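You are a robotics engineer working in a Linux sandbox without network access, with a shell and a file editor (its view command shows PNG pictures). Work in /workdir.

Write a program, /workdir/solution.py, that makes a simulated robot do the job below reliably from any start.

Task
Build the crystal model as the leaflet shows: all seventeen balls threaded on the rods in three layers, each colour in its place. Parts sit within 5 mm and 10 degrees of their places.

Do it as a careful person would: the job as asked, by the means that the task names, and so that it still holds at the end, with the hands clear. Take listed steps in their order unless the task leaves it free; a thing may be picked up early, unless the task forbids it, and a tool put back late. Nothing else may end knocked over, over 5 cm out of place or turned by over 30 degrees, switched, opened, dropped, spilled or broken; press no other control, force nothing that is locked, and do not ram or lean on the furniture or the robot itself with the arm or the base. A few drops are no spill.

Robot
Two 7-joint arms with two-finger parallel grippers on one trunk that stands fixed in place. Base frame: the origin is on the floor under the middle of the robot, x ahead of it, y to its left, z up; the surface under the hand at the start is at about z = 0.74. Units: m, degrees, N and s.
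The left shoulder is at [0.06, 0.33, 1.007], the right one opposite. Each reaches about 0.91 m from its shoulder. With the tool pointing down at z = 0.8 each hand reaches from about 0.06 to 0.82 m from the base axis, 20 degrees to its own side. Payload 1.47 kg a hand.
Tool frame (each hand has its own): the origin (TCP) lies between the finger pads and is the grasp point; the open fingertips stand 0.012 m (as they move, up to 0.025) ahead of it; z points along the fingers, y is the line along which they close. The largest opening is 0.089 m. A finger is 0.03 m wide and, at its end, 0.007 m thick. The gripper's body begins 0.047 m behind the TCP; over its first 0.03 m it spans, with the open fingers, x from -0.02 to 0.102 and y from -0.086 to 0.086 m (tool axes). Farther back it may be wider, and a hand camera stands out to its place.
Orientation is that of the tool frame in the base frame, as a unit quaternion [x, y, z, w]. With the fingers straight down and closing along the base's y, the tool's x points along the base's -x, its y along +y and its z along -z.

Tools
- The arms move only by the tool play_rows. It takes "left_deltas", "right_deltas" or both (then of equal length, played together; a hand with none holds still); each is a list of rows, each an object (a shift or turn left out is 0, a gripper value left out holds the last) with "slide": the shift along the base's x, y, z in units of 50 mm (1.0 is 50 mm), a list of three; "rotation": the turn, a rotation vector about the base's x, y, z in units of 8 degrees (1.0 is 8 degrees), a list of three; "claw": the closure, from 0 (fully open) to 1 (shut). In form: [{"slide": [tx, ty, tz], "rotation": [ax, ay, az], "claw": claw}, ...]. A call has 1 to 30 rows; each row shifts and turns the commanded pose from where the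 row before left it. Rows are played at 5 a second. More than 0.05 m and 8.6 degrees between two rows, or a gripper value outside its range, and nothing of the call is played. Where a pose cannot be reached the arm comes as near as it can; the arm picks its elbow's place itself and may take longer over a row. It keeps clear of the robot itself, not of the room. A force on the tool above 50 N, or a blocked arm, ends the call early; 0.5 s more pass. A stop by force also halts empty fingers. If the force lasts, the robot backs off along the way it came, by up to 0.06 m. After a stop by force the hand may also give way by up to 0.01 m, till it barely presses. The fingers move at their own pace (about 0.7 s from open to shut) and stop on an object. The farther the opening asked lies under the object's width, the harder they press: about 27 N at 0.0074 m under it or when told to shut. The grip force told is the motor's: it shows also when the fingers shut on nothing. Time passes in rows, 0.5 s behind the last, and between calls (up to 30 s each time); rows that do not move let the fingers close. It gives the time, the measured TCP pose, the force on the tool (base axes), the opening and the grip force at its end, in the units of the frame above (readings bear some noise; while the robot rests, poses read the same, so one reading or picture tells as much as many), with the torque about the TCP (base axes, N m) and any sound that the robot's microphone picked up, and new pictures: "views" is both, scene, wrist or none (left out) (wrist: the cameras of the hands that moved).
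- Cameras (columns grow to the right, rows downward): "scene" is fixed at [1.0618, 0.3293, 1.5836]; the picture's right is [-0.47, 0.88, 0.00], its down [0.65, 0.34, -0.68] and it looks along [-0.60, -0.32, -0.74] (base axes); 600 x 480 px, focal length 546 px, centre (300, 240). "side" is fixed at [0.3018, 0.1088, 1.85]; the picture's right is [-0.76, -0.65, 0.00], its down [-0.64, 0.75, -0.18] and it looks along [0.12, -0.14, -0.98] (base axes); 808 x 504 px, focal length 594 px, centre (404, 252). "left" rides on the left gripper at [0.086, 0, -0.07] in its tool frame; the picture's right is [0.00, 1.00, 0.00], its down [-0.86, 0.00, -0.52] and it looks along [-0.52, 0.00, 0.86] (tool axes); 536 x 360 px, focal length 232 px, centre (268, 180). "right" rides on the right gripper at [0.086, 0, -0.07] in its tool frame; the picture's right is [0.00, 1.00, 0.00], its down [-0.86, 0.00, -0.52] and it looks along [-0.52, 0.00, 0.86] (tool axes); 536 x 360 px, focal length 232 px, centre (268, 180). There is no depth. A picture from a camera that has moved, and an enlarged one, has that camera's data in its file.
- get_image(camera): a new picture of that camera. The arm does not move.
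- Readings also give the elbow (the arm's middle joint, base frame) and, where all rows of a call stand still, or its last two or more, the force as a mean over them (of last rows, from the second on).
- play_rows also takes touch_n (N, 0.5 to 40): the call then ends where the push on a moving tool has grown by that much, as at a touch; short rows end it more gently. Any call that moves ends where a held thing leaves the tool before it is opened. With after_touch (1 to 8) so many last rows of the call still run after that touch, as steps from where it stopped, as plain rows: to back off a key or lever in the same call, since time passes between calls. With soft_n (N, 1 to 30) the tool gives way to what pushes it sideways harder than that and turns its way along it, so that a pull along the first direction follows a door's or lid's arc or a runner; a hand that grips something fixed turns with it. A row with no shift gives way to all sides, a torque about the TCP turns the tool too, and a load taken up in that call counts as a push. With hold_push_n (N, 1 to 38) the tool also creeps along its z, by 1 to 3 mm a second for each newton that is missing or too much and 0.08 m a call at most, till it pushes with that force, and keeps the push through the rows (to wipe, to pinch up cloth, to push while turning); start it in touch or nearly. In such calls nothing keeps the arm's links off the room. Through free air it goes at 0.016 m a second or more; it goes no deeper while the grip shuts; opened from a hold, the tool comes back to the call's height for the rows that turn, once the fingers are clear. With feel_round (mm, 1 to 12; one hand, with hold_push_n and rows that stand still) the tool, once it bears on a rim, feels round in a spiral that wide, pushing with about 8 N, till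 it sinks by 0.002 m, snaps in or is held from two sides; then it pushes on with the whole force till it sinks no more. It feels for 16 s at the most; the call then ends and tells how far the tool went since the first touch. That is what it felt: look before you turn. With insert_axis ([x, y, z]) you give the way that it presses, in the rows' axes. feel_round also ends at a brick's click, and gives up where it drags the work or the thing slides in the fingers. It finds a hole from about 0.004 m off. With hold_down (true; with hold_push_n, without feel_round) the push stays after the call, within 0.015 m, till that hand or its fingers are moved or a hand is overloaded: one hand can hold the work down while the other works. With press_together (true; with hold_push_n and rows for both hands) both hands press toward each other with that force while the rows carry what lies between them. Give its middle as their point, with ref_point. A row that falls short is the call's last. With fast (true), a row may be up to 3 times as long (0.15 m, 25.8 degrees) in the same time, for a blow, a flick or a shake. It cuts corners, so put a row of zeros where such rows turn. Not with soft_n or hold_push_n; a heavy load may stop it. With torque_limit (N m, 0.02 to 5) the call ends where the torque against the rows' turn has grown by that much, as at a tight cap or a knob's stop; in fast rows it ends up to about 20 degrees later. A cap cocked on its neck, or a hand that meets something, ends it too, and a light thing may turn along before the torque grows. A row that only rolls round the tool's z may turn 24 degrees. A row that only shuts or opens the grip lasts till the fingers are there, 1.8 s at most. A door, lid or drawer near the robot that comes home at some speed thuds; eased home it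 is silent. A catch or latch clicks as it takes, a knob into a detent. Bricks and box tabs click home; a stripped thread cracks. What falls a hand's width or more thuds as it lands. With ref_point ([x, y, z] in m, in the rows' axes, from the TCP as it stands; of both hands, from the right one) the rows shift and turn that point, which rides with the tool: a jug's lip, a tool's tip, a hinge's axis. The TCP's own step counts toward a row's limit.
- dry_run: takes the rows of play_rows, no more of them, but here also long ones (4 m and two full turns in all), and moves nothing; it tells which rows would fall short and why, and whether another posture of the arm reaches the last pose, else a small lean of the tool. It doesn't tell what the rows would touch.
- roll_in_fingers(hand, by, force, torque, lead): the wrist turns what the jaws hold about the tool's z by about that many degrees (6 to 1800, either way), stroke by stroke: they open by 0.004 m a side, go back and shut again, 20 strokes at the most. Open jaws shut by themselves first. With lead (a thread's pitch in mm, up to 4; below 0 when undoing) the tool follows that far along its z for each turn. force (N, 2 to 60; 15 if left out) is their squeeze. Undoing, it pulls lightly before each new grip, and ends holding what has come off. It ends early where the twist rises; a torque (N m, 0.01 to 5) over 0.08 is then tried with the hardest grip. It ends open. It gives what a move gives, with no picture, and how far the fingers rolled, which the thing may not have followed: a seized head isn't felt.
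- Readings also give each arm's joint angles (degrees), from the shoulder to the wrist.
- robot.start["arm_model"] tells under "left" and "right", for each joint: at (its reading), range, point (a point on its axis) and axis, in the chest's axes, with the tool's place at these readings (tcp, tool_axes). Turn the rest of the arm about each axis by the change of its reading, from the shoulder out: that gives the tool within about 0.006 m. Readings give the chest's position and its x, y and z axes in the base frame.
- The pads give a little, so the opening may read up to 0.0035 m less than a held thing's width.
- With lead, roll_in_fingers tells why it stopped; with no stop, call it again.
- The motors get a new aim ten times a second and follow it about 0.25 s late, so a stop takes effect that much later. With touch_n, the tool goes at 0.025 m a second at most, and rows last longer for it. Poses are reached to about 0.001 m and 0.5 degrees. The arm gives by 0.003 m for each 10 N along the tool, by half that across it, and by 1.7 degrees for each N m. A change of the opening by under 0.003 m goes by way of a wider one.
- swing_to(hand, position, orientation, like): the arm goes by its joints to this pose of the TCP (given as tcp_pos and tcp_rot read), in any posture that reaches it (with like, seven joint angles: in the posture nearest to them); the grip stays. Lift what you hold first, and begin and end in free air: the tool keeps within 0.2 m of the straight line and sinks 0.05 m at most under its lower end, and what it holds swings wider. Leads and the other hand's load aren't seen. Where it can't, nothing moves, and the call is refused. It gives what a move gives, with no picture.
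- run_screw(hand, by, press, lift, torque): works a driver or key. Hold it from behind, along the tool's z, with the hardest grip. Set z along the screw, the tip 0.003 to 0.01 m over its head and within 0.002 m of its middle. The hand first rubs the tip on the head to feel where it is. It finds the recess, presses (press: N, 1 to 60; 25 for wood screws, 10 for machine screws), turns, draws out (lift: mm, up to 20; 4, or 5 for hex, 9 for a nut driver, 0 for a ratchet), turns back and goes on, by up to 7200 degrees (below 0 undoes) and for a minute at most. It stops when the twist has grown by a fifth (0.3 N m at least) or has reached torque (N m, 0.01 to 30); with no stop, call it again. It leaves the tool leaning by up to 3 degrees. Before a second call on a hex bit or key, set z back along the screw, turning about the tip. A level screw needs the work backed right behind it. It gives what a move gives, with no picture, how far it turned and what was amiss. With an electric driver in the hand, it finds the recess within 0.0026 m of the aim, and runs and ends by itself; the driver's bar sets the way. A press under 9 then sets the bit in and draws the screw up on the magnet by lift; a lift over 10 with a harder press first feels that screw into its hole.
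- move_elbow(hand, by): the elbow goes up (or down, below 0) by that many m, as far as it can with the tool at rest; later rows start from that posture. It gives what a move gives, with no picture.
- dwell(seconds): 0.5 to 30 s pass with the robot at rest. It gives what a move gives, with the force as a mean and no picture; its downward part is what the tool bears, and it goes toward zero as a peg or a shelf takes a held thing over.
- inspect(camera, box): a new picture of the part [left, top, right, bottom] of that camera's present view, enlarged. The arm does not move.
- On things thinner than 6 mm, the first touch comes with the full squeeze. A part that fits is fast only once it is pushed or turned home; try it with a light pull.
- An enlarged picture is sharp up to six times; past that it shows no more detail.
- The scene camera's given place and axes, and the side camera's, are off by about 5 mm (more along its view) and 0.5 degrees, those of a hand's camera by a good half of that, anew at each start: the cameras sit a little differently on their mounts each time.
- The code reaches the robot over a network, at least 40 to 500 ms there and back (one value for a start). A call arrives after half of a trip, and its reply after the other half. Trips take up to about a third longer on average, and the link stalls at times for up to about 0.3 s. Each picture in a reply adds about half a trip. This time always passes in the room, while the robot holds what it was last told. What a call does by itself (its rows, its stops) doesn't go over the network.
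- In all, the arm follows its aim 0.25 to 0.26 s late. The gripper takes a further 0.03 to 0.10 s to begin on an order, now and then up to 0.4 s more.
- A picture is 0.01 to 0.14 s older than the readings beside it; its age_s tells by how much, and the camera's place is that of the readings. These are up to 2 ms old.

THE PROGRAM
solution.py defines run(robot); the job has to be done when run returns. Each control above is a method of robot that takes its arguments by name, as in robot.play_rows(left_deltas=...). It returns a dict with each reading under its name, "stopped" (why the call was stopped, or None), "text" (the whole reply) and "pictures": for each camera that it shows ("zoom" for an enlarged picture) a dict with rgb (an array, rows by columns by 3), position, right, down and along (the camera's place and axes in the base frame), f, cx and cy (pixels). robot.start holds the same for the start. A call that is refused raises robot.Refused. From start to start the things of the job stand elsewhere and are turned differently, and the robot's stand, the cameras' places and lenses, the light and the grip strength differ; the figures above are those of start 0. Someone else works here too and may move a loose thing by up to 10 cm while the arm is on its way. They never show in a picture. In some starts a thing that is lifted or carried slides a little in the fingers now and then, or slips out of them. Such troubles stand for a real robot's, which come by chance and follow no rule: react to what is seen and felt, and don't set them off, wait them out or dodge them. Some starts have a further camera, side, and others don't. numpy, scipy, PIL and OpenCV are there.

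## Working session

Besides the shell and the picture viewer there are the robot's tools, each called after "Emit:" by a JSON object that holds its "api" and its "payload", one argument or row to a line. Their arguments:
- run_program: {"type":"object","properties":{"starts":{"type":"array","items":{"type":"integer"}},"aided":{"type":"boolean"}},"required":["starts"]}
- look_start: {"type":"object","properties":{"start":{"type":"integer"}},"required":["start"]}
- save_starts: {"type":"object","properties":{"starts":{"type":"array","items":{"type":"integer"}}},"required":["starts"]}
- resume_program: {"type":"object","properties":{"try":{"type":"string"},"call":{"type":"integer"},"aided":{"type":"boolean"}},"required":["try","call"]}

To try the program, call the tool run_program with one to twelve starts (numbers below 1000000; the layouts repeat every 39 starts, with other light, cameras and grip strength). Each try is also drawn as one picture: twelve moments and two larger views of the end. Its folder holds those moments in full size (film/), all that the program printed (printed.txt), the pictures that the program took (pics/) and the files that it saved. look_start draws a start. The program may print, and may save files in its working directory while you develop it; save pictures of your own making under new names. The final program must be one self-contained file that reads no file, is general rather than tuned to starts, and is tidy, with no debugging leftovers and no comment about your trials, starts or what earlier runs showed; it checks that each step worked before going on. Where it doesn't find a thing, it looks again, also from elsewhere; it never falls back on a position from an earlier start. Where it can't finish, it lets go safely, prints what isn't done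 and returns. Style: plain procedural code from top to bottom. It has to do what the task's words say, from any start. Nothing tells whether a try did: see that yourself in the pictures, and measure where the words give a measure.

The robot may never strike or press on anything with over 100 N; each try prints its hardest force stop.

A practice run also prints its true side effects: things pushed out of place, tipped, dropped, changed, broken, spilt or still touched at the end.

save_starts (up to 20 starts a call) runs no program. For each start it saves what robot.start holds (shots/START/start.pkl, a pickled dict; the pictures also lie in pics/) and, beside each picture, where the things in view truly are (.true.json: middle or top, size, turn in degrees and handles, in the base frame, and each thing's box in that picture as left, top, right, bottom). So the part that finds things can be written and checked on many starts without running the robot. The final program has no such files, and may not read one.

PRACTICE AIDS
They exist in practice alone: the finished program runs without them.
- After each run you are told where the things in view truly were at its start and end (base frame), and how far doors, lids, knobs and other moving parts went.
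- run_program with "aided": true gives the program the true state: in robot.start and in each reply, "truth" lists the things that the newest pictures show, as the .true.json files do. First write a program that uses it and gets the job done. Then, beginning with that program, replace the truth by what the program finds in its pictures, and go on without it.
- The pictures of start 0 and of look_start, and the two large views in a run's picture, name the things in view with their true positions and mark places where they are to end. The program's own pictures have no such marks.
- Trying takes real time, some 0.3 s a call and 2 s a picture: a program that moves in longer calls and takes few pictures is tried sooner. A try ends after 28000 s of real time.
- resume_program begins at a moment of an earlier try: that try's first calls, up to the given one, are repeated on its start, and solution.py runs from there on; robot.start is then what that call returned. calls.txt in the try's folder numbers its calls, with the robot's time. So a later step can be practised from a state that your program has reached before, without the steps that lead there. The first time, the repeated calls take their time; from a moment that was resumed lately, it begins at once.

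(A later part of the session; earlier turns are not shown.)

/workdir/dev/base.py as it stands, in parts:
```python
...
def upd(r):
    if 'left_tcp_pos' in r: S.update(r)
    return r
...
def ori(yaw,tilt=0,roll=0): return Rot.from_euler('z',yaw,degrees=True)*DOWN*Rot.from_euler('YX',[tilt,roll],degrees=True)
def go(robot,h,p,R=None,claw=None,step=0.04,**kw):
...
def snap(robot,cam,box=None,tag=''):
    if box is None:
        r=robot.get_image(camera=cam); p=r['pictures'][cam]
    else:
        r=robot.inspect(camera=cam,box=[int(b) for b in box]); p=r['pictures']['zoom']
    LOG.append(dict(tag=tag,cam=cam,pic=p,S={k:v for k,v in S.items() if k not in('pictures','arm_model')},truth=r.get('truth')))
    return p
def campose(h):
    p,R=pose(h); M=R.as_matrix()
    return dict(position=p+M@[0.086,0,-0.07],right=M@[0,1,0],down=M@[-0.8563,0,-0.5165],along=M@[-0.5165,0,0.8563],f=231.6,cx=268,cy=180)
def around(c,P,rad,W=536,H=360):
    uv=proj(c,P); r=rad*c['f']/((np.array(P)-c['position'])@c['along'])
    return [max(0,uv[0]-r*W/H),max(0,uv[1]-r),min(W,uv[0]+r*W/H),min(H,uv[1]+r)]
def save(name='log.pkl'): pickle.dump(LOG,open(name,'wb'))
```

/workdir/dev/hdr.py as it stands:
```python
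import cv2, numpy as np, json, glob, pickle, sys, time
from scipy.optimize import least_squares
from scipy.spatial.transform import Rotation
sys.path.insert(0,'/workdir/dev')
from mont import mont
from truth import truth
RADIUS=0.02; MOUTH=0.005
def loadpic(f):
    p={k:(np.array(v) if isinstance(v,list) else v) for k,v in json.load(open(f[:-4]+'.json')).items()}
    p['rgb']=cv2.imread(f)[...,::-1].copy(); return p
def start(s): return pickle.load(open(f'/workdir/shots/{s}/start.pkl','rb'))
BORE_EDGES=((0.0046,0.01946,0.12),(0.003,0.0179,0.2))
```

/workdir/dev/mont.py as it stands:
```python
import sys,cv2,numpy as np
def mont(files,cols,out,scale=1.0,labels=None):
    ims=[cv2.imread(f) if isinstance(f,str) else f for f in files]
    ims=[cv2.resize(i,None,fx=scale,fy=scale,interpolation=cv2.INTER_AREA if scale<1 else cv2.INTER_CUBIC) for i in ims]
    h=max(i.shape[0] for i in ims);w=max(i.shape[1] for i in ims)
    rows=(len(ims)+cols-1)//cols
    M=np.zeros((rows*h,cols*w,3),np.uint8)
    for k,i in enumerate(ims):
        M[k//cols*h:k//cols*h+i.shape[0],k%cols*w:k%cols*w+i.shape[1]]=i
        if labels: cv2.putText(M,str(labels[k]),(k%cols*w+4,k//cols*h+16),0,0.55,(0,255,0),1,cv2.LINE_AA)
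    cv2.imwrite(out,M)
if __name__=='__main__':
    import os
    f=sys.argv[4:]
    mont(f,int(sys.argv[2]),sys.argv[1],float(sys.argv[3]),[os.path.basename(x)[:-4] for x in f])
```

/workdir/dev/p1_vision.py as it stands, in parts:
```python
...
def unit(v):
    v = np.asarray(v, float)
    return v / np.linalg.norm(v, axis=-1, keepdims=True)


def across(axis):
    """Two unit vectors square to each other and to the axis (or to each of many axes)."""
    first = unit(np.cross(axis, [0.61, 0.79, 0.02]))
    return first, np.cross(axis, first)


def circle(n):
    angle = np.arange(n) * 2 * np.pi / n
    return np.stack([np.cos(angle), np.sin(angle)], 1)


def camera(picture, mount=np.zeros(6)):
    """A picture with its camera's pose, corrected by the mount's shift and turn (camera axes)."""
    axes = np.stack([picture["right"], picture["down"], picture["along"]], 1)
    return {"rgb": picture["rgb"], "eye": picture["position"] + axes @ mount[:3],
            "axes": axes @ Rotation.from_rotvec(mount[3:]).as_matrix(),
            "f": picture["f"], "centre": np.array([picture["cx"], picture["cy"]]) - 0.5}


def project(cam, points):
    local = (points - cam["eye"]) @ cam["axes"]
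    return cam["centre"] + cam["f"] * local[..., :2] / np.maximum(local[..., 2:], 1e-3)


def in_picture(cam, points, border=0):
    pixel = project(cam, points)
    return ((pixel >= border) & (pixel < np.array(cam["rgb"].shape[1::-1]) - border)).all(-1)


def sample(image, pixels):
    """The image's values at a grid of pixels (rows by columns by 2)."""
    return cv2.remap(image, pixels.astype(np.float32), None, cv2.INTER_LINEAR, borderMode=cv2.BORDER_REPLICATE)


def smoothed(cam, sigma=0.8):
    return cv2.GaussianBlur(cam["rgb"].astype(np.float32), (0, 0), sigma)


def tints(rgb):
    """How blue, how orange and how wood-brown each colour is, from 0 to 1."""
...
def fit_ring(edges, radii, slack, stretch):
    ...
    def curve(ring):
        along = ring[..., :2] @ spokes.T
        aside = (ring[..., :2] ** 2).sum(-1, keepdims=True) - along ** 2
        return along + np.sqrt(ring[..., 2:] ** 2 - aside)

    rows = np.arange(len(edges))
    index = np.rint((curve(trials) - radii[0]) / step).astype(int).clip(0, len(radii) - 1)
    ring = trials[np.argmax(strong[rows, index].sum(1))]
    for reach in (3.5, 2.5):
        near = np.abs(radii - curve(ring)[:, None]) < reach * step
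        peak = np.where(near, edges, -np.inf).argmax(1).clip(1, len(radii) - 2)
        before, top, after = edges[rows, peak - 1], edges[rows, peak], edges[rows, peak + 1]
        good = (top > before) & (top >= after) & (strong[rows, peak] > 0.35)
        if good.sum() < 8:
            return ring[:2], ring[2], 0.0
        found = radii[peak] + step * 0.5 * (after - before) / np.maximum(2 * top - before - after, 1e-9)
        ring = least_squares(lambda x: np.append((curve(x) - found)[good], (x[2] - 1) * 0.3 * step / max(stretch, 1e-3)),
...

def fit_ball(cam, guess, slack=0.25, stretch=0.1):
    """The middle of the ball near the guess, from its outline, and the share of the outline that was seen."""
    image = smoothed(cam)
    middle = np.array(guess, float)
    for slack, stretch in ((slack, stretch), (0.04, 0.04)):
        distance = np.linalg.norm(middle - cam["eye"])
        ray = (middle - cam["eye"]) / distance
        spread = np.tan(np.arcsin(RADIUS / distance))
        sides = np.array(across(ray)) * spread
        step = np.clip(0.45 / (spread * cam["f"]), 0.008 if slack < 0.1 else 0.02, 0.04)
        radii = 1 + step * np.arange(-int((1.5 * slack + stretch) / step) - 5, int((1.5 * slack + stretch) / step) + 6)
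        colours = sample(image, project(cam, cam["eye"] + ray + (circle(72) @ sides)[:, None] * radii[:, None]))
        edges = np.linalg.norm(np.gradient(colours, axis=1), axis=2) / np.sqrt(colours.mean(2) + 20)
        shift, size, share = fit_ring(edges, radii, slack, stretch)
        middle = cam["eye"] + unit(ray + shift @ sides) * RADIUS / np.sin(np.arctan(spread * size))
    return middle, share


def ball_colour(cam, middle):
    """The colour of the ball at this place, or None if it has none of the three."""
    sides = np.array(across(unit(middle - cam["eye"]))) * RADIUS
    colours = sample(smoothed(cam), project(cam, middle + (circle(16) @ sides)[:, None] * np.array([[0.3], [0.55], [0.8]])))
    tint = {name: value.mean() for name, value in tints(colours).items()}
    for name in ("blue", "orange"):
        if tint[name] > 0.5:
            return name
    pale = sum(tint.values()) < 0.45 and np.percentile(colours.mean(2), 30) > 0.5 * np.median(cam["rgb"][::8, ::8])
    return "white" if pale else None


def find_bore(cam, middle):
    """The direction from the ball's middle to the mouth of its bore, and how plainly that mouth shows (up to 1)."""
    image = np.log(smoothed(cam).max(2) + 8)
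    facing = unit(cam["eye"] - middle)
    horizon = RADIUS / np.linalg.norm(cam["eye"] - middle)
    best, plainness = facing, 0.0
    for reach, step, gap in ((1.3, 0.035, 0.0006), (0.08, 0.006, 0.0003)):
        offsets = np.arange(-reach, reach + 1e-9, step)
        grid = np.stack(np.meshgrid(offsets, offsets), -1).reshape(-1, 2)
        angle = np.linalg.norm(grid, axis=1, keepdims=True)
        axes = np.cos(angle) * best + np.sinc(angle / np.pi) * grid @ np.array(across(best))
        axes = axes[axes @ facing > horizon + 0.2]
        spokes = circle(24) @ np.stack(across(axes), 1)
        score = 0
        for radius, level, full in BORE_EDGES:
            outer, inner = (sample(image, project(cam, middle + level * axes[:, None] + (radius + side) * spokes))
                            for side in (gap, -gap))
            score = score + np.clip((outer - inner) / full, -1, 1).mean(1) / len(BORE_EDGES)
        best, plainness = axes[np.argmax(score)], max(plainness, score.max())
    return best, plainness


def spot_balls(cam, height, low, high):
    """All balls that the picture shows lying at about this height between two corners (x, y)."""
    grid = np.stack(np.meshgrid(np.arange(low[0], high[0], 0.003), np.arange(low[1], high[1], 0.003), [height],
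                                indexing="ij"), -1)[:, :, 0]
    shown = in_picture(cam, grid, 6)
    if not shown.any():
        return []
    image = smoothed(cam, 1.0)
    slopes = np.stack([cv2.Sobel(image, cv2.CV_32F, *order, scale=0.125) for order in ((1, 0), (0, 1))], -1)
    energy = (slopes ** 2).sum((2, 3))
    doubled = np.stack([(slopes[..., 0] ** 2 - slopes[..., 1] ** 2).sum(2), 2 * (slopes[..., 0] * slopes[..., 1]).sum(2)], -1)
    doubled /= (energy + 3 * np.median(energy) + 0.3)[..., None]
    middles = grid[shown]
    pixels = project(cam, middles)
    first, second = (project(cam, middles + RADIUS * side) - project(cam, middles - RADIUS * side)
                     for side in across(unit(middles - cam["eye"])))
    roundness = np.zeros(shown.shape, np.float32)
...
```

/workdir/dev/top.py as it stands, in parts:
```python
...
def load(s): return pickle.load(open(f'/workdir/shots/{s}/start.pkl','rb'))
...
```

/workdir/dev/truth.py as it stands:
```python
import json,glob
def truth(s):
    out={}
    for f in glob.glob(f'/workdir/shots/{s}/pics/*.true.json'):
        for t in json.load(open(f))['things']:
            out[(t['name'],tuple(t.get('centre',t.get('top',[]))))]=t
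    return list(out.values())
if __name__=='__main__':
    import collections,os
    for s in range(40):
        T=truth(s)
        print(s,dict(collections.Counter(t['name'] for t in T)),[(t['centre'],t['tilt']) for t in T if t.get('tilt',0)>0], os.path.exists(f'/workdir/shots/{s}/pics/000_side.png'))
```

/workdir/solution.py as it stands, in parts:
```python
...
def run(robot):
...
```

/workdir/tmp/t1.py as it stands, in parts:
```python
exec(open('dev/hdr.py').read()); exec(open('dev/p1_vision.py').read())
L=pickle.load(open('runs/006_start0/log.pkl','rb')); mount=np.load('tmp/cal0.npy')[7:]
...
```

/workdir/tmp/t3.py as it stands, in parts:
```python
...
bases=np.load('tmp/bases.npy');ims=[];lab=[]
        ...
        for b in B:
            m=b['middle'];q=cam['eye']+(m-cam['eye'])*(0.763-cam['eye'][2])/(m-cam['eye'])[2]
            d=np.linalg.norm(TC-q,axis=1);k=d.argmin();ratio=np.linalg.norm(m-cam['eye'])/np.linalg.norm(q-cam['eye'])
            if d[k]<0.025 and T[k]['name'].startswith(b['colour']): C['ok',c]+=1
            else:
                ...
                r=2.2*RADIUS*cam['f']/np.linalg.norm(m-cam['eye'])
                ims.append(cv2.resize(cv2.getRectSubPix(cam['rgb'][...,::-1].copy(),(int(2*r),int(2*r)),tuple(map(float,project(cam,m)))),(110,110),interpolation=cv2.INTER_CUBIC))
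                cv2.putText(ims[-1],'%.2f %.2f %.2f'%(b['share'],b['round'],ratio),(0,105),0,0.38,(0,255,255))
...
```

View /workdir/tmp/a.png

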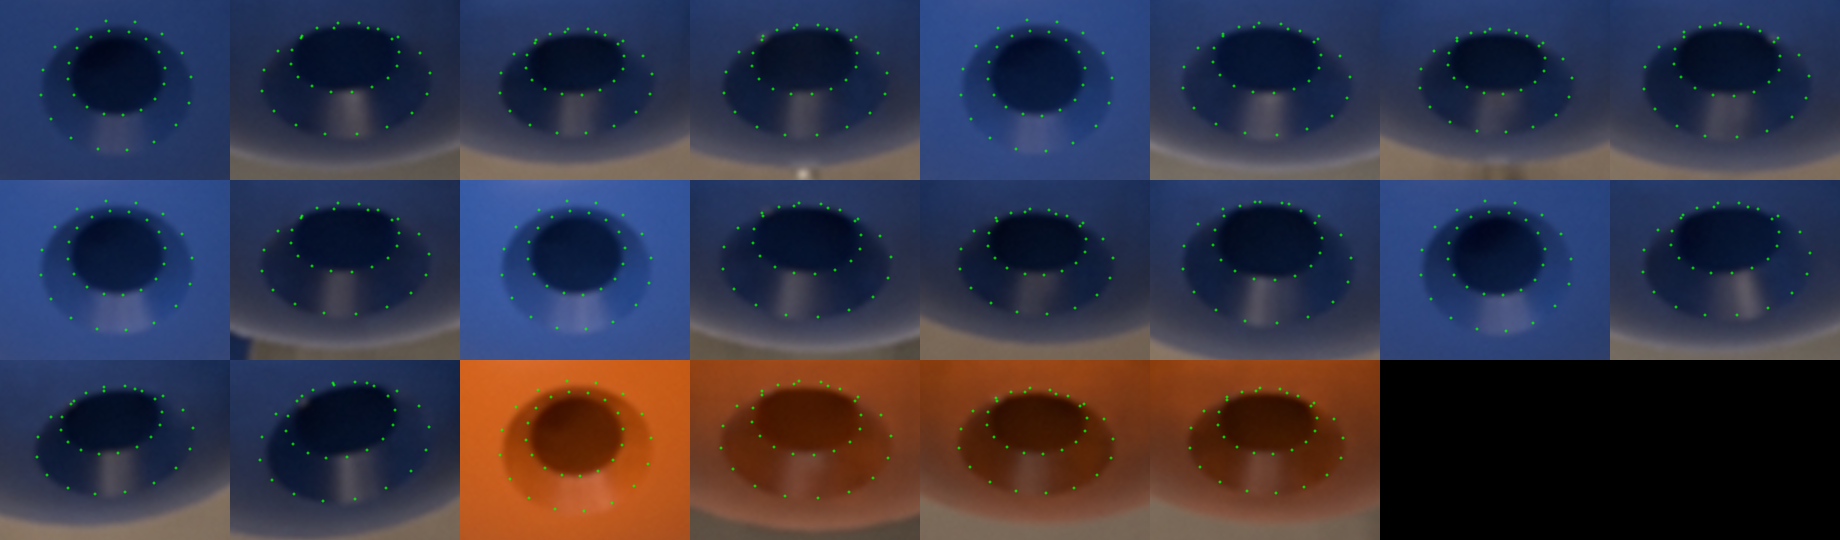

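View /workdir/tmp/b.png

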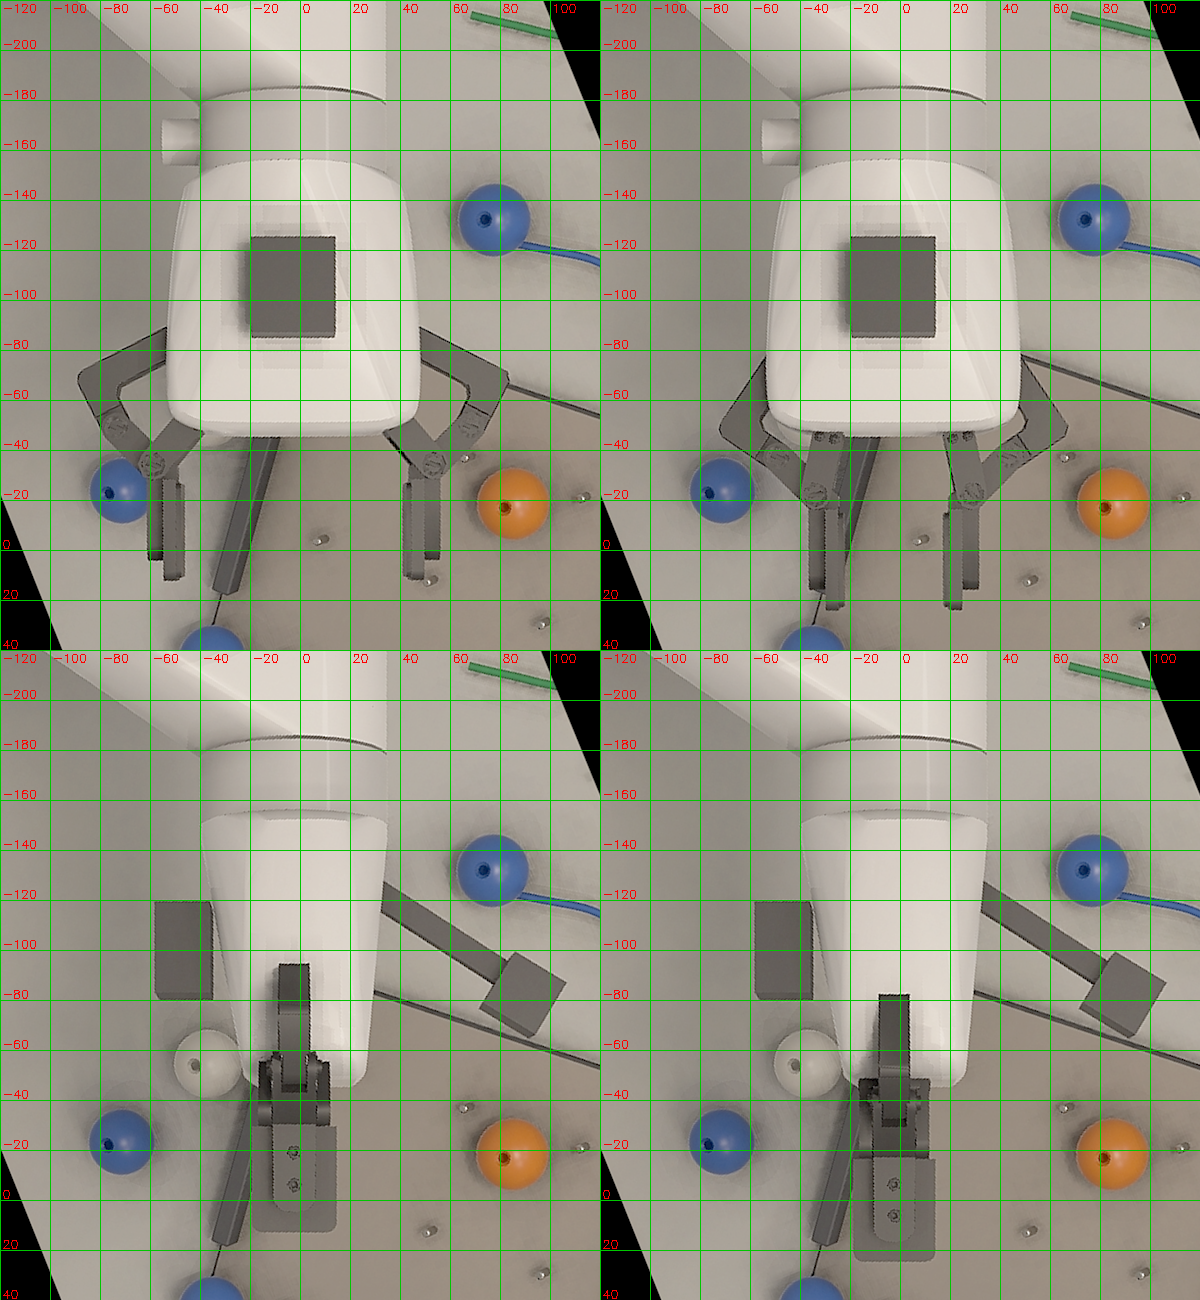

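```bash
cd /workdir; kill -- -$(cat /tmp/bash_jobs.1000/753c1825d773/pid); python3 - <<'E'
s=open('dev/p1_vision.py').read()
s=s.replace('''    return {"rgb": picture["rgb"], "eye"''','''    return {"rgb": cv2.GaussianBlur(picture["rgb"].astype(np.float32), (0, 0), 0.8), "eye"''')
s=s.replace('''def smoothed(cam, sigma=0.8):
    return cv2.GaussianBlur(cam["rgb"].astype(np.float32), (0, 0), sigma)


''','')
s=s.replace('''    image = smoothed(cam)
''','').replace('sample(image, project(cam, cam["eye"]','sample(cam["rgb"], project(cam, cam["eye"]').replace('smoothed(cam).max','cam["rgb"].max').replace('sample(smoothed(cam),','sample(cam["rgb"],')
s=s.replace('''    image = smoothed(cam, 1.0)
''','').replace('cv2.Sobel(image,','cv2.Sobel(cam["rgb"],')
a=s.index('    for reach in (3.5, 2.5):'); b=s.index('def fit_ball')
s=s[:a]+'''    design = np.column_stack([spokes, np.ones(len(edges))])
    for reach in (3.5, 2.5):
        near = np.abs(radii - curve(ring)[:, None]) < reach * step
        peak = np.where(near, edges, -np.inf).argmax(1).clip(1, len(radii) - 2)
        before, top, after = edges[rows, peak - 1], edges[rows, peak], edges[rows, peak + 1]
        good = (top > before) & (top >= after) & (strong[rows, peak] > 0.35)
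        if good.mean() < 0.25:
            return ring[:2], ring[2], 0.0
        found = radii[peak] + step * 0.5 * (after - before) / np.maximum(2 * top - before - after, 1e-9)
        for _ in range(4):
            miss = np.where(good, found - curve(ring), 0)
            weighted = design.T * good / (1 + (miss / (0.6 * step)) ** 2)
            ring = ring + np.linalg.solve(weighted @ design + 0.05 * np.eye(3), weighted @ miss)
    return ring[:2], ring[2], np.mean(good & (np.abs(curve(ring) - found) < 1.2 * step))


'''+s[b:]
s=s.replace("np.sqrt(ring[..., 2:] ** 2 - aside)","np.sqrt(np.maximum(ring[..., 2:] ** 2 - aside, 0))")
open('dev/p1_vision.py','w').write(s)
E
cat > tmp/t4.py <<'E'
exec(open('dev/hdr.py').read()); exec(open('dev/p1_vision.py').read())
import cProfile,pstats
P=start(0)['pictures']
cProfile.run("B=spot_balls(camera(P['left']),0.763,(0.15,-0.7),(1.0,0.8))",'tmp/prof')
pstats.Stats('tmp/prof').sort_stats('cumtime').print_stats(8)
for b in B: print(b['middle'].round(3),b['colour'],round(b['share'],2),b['round'].round(2))
E
python3 tmp/t4.py | grep -v '^$' | cut -c1-130
```

```text
Mon Dec 21 16:40:31 2026    tmp/prof
         156855 function calls in 4.214 seconds
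   Ordered by: cumulative time
   List reduced from 173 to 8 due to restriction <8>
   ncalls  tottime  percall  cumtime  percall filename:lineno(function)
        1    0.000    0.000    4.214    4.214 {built-in method builtins.exec}
        1    0.009    0.009    4.214    4.214 <string>:1(<module>)
        1    0.999    0.999    4.197    4.197 <string>:139(spot_balls)
       76    0.094    0.001    1.948    0.026 <string>:88(fit_ball)
      152    0.341    0.002    1.349    0.009 <string>:53(fit_ring)
     4964    0.638    0.000    0.638    0.000 {method 'reduce' of 'numpy.ufunc' objects}
      482    0.085    0.000    0.334    0.001 <string>:3(unit)
     2003    0.010    0.000    0.328    0.000 {method 'sum' of 'numpy.ndarray' objects}
[0.334 0.013 0.743] blue 0.78 0.72
[0.36  0.303 0.744] blue 0.82 0.8
[ 0.395 -0.106  0.746] blue 0.93 0.74
[0.482 0.173 0.759] orange 0.93 0.92
[ 0.533 -0.165  0.748] orange 0.89 0.89
[0.563 0.189 0.75 ] blue 0.97 0.9
[0.58  0.444 0.739] blue 0.99 0.83
[0.671 0.275 0.749] blue 0.88 0.79
[ 0.684 -0.313  0.753] blue 0.88 0.9
[0.717 0.035 0.751] blue 0.9 0.86
[ 0.736 -0.175  0.743] blue 0.79 0.87
[0.689 0.165 0.801] orange 0.76 0.77
[1.183 0.079 0.678] blue 0.93 0.59
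[1.117 0.15  0.709] white 0.85 0.51
```

```bash
cd /workdir; python3 - <<'E'
s=open('dev/p1_vision.py').read()
a=s.index('def spot_balls')
s=s[:a]+'''def at_height(cam, point, height):
    """Where the line of sight through a point reaches this height."""
    return cam["eye"] + (point - cam["eye"]) * (height - cam["eye"][2]) / (point - cam["eye"])[..., 2:]


def spot_balls(cam, height, low, high):
    """The round things of a ball's size and colour that lie at about this height between two corners (x, y)."""
    grid = np.stack(np.meshgrid(np.arange(low[0], high[0], 0.003), np.arange(low[1], high[1], 0.003), [height],
                                indexing="ij"), -1)[:, :, 0]
    shown = in_picture(cam, grid, 6)
    right, down = (cv2.Sobel(cam["rgb"], cv2.CV_32F, *order, scale=0.125) for order in ((1, 0), (0, 1)))
    energy = (right ** 2 + down ** 2).sum(2)
    # Edge directions as doubled angles, so that an edge counts whichever of its sides is the brighter.
    doubled = ((right + 1j * down) ** 2).sum(2) / (energy + 3 * np.median(energy) + 0.3)
    middles = grid[shown]
    pixels, first, second = (
        (project(cam, middles + RADIUS * side) @ [1, 1j]).astype(np.complex64)
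        for side in (0, *across(unit(middles - cam["eye"]))))
    first, second = first - pixels, second - pixels
    total = np.zeros(len(middles), np.float32)
    for cos, sin in circle(24).tolist():
        spot = pixels + cos * first + sin * second + (0.5 + 0.5j)
        tangent = (cos * second - sin * first) ** 2
        edge = doubled[spot.imag.astype(int).clip(0, len(doubled) - 1), spot.real.astype(int).clip(0, doubled.shape[1] - 1)]
        total -= (edge * tangent.conj()).real / np.abs(tangent)
    roundness = np.zeros(shown.shape, np.float32)
    roundness[shown] = total / 24
    balls = []
    for row, column in np.argwhere((roundness > 0.4) & (roundness == cv2.dilate(roundness, np.ones((15, 15))))):
        colour = ball_colour(cam, grid[row, column])
        if colour:
            middle, share = fit_ball(cam, grid[row, column], 0.12, 0.05)
            balls.append({"middle": at_height(cam, middle, height), "colour": colour,
                          "sure": share * roundness[row, column], "share": share, "round": roundness[row, column], "raw": middle})
    return balls
'''
open('dev/p1_vision.py','w').write(s)
s=open('tmp/t3.py').read()
s=s.replace("m=b['middle']","m=b['raw']").replace('cam[\'rgb\'][...,::-1].copy()',"P[c]['rgb'][...,::-1].copy()")
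s=s.replace("C['ok',c]+=1","C['ok',c]+=1;OK.append((b['share'],b['round'],ratio))").replace("C=coll","OK=[];C=coll")
s=s.replace("            else:\n","            elif q[0]<bases[s][0]+0.21:\n")
s+="print(np.percentile(OK,[0,1,5,50,95,99,100],axis=0).round(2))"
open('tmp/t3.py','w').write(s)
E
time timeout 500 python3 tmp/t3.py
```

```text
Counter({('true', 'scene'): 624, ('true', 'right'): 624, ('true', 'left'): 624, ('true', 'side'): 624, ('ok', 'scene'): 584, ('ok', 'side'): 554, ('other', 'side', 'white'): 514, ('ok', 'right'): 483, ('ok', 'left'): 453, ('other', 'scene', 'white'): 303, ('other', 'right', 'white'): 222, ('other', 'left', 'white'): 215, ('other', 'scene', 'blue'): 29, ('time', 'side'): 23.790897130966187, ('other', 'side', 'orange'): 23, ('time', 'scene'): 18.883907794952393, ('time', 'right'): 14.548874378204346, ('time', 'left'): 13.676103115081787, ('other', 'scene', 'orange'): 11, ('other', 'left', 'orange'): 9, ('other', 'right', 'orange'): 2, ('other', 'right', 'blue'): 1}) 1329
[[0.26 0.41 0.89]
 [0.43 0.5  0.99]
 [0.68 0.7  1.02]
 [0.92 0.88 1.05]
 [1.   0.95 1.08]
 [1.   0.97 1.1 ]
 [1.   0.99 1.18]]
real	1m20.561s
user	1m16.685s
sys	0m3.859s
```

View /workdir/tmp/b.png

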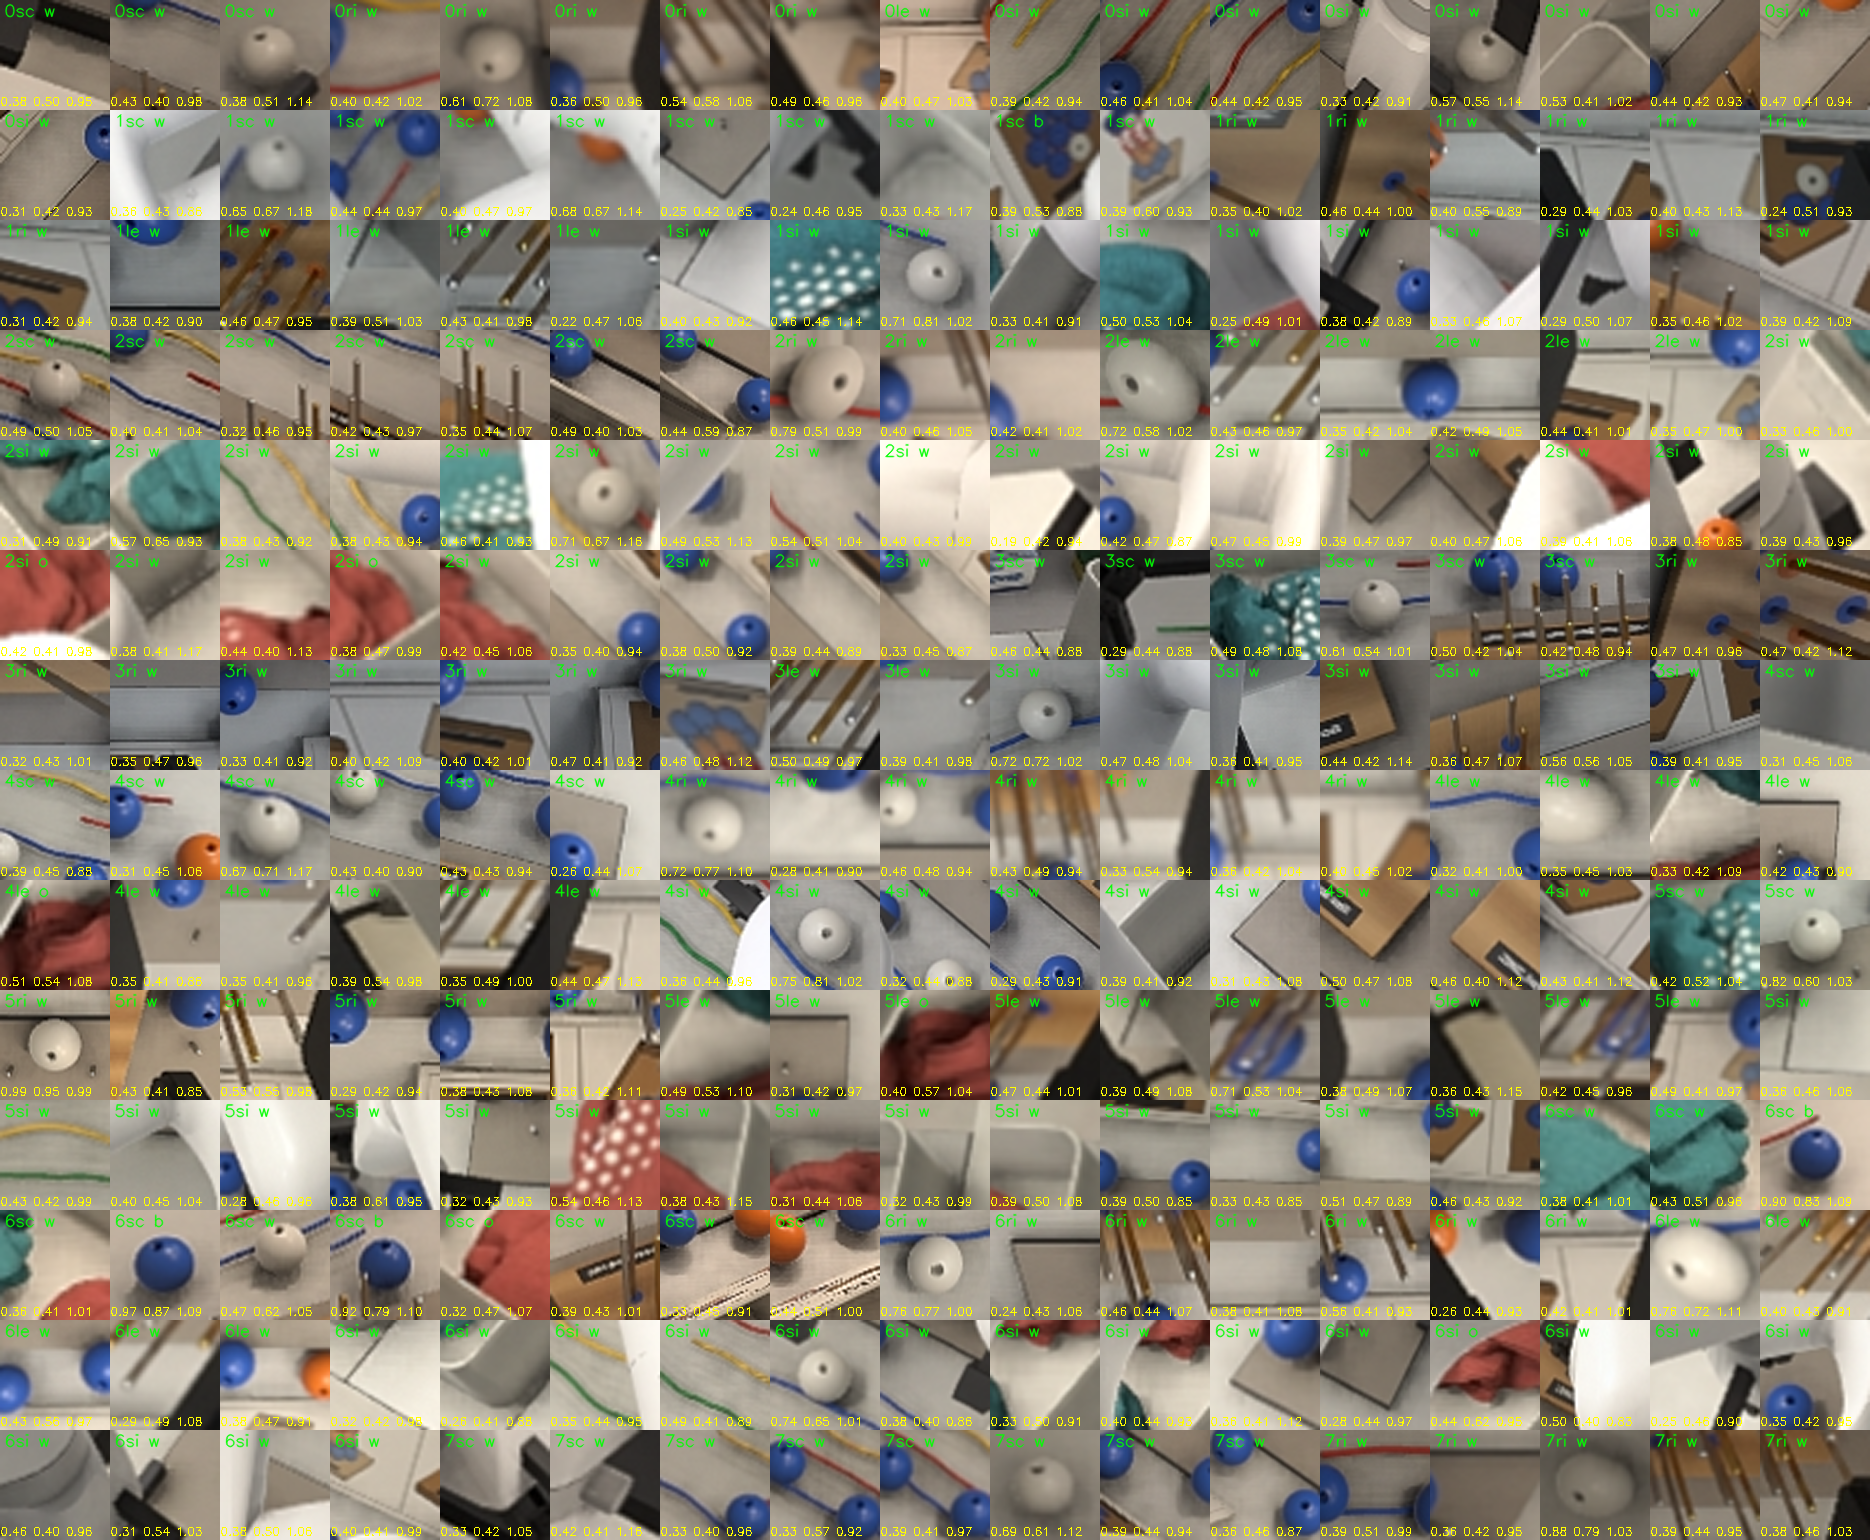

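```bash
cd /workdir; cat dev/base.py > solution.py; cat >> solution.py <<'E'
def run(robot):
    upd(robot.start); h='right'
    go(robot,'left',[0.35,0.45,1.05],ori(30))
    def view(p,R,targets):
        go(robot,h,p,R); upd(robot.play_rows(right_deltas=[{}]))
        snap(robot,h,tag='full')
        for t,r in targets: snap(robot,h,around(campose(h),t,r),tag='z')
    view([0.45,0.02,1.0],ori(-10,-15),[([0.9,0.0,0.87],0.2)])
    view([0.55,-0.30,0.92],ori(-90,-30),[])
    view([0.56,-0.2,1.0],ori(-90,30),[([0.58,-0.22,0.75],0.13)])
    view([0.50,-0.26,0.86],ori(-20,-30),[([0.6,-0.27,0.755],0.05)])
    view([0.62,-0.36,0.90],ori(-280,-30),[([0.85,-0.2,0.82],0.16)])
    view([0.42,0.0,0.92],ori(-200,70) if False else ori(-280,-30),[])
    view([0.58,-0.10,0.90],ori(-270,-30),[([0.58,0.0,0.86],0.03)])
    save()
E
```

```text
(no output)
```

Emit:
{"api": "run_program", "payload": {
  "starts": [0]
}}

```text
start 0: the program ran to its end; ended at 30 s after 27 calls; force stops 0; side effects: none; picture: runs/007_start0/film.png
truly, at the start (base frame, m): blue ball middle [0.331, 0.018, 0.759], turned 98.0 degrees; blue ball middle [0.652, 0.268, 0.767], turned -55.0 degrees; blue ball middle [0.717, -0.162, 0.759], turned -174.0 degrees; blue ball middle [0.698, 0.039, 0.767], turned 119.0 degrees; blue ball middle [0.356, 0.296, 0.759], turned 49.0 degrees; blue ball middle [0.668, -0.296, 0.767], turned 17.0 degrees; blue ball middle [0.75, -0.095, 0.76], turned 165.0 degrees; orange ball middle [0.519, -0.149, 0.767], turned 69.0 degrees; orange ball middle [0.74, 0.17, 0.76], turned -159.0 degrees; orange ball middle [0.476, 0.172, 0.767], turned -126.0 degrees; blue ball middle [0.593, -0.383, 0.759], turned 43.0 degrees; blue ball middle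 [0.375, -0.208, 0.759], turned -119.0 degrees; blue ball middle [0.399, -0.298, 0.759], turned -72.0 degrees; blue ball middle [0.564, 0.429, 0.759], turned 52.0 degrees; blue ball middle [0.55, 0.186, 0.767], turned -64.0 degrees; blue ball middle [0.39, -0.099, 0.759], turned -128.0 degrees
truly, at the end (base frame, m): blue ball middle [0.331, 0.018, 0.759], turned 98.0 degrees; blue ball middle [0.652, 0.268, 0.767], turned -55.0 degrees; blue ball middle [0.717, -0.162, 0.759], turned -174.0 degrees; blue ball middle [0.698, 0.039, 0.767], turned 119.0 degrees; blue ball middle [0.356, 0.296, 0.759], turned 49.0 degrees; blue ball middle [0.668, -0.296, 0.767], turned 17.0 degrees; blue ball middle [0.75, -0.095, 0.76], turned 165.0 degrees; orange ball middle [0.519, -0.149, 0.767], turned 69.0 degrees; orange ball middle [0.74, 0.17, 0.76], turned -159.0 degrees; orange ball middle [0.476, 0.172, 0.767], turned -126.0 degrees; blue ball middle [0.593, -0.383, 0.759], turned 43.0 degrees; blue ball middle [0.375, -0.208, 0.759], turned -119.0 degrees; blue ball middle [0.399, -0.298, 0.759], turned -72.0 degrees; blue ball middle [0.564, 0.429, 0.759], turned 52.0 degrees; blue ball middle [0.55, 0.186, 0.767], turned -64.0 degrees; blue ball middle [0.39, -0.099, 0.759], turned -128.0 degrees
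left go [0.35 0.45 1.05] err mm [ 2.1 -0.3 -3.1] deg [-0.47 -0.01  0.02] None [17.9, -38.2, -29.7, 132.3, -17.5, 82.5, -153.9] t 2.3 w 0.0887
right go [0.45 0.02 1.  ] err mm [-3.9  1.6  0.2] deg [-0.52  0.17 -0.02] None [88.1, 4.0, -42.0, 110.7, -11.7, 58.9, -118.2] t 4.4 w 0.0887
right go [ 0.55 -0.3   0.92] err mm [ 5.7 -1.9  0.3] deg [-0.08 -0.23  0.06] None [68.9, 23.2, -59.9, 112.3, -10.9, 61.4, -74.1] t 8.9 w 0.0887
right go [ 0.56 -0.2   1.  ] err mm [-1.3  0.7 -1.5] deg [-0.18  0.18 -0.04] None [48.8, 8.8, -49.2, 108.3, 38.9, 71.0, -104.8] t 12.5 w 0.0887
right go [ 0.5  -0.26  0.86] err mm [ 0.9 -1.5 -1.1] deg [0.02 0.01 0.34] None [46.1, -4.5, -37.8, 147.8, -63.0, 18.1, -94.6] t 17.2 w 0.0887
right go [ 0.62 -0.36  0.9 ] err mm [-69.6  70.8 -23.8] deg [ -1.12  -0.14 -51.95] stopped in row 8 (right hand): the arm was blocked (forearm on something outside); the commanded pose is now the measured one [92.9, -29.1, -96.4, 141.0, -49.5, 15.4, -173.2] t 22.1 w 0.0887
right go [0.42 0.   0.92] err mm [ 119.6 -265.3  -40. ] deg [ -1.94  -0.6  -47.54] stopped in row 3 (right hand): the arm was blocked (forearm on something outside); the commanded pose is now the measured one [91.9, -30.3, -92.6, 142.2, -50.6, 17.1, -174.2] t 25.5 w 0.0887
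right go [ 0.58 -0.1   0.9 ] err mm [ -38.7 -147.3  -19.5] deg [ -2.18  -1.16 -55.29] stopped in row 2 (right hand): the arm was blocked (forearm on something outside); the commanded pose is now the measured one [95.5, -31.4, -93.6, 141.0, -52.9, 18.4, -172.7] t 28.9 w 0.0887
```

```bash
cd /workdir; d=$(ls -d runs/* | tail -1); echo $d; python3 - $d <<'E'
import pickle,sys,glob
sys.path.insert(0,'dev')
from mont import mont
L=pickle.load(open(sys.argv[1]+'/log.pkl','rb'))
mont([l['pic']['rgb'][...,::-1].copy() for l in L],3,'tmp/a.png',1.0,list(range(20)))
E
```

```text
runs/007_start0
```

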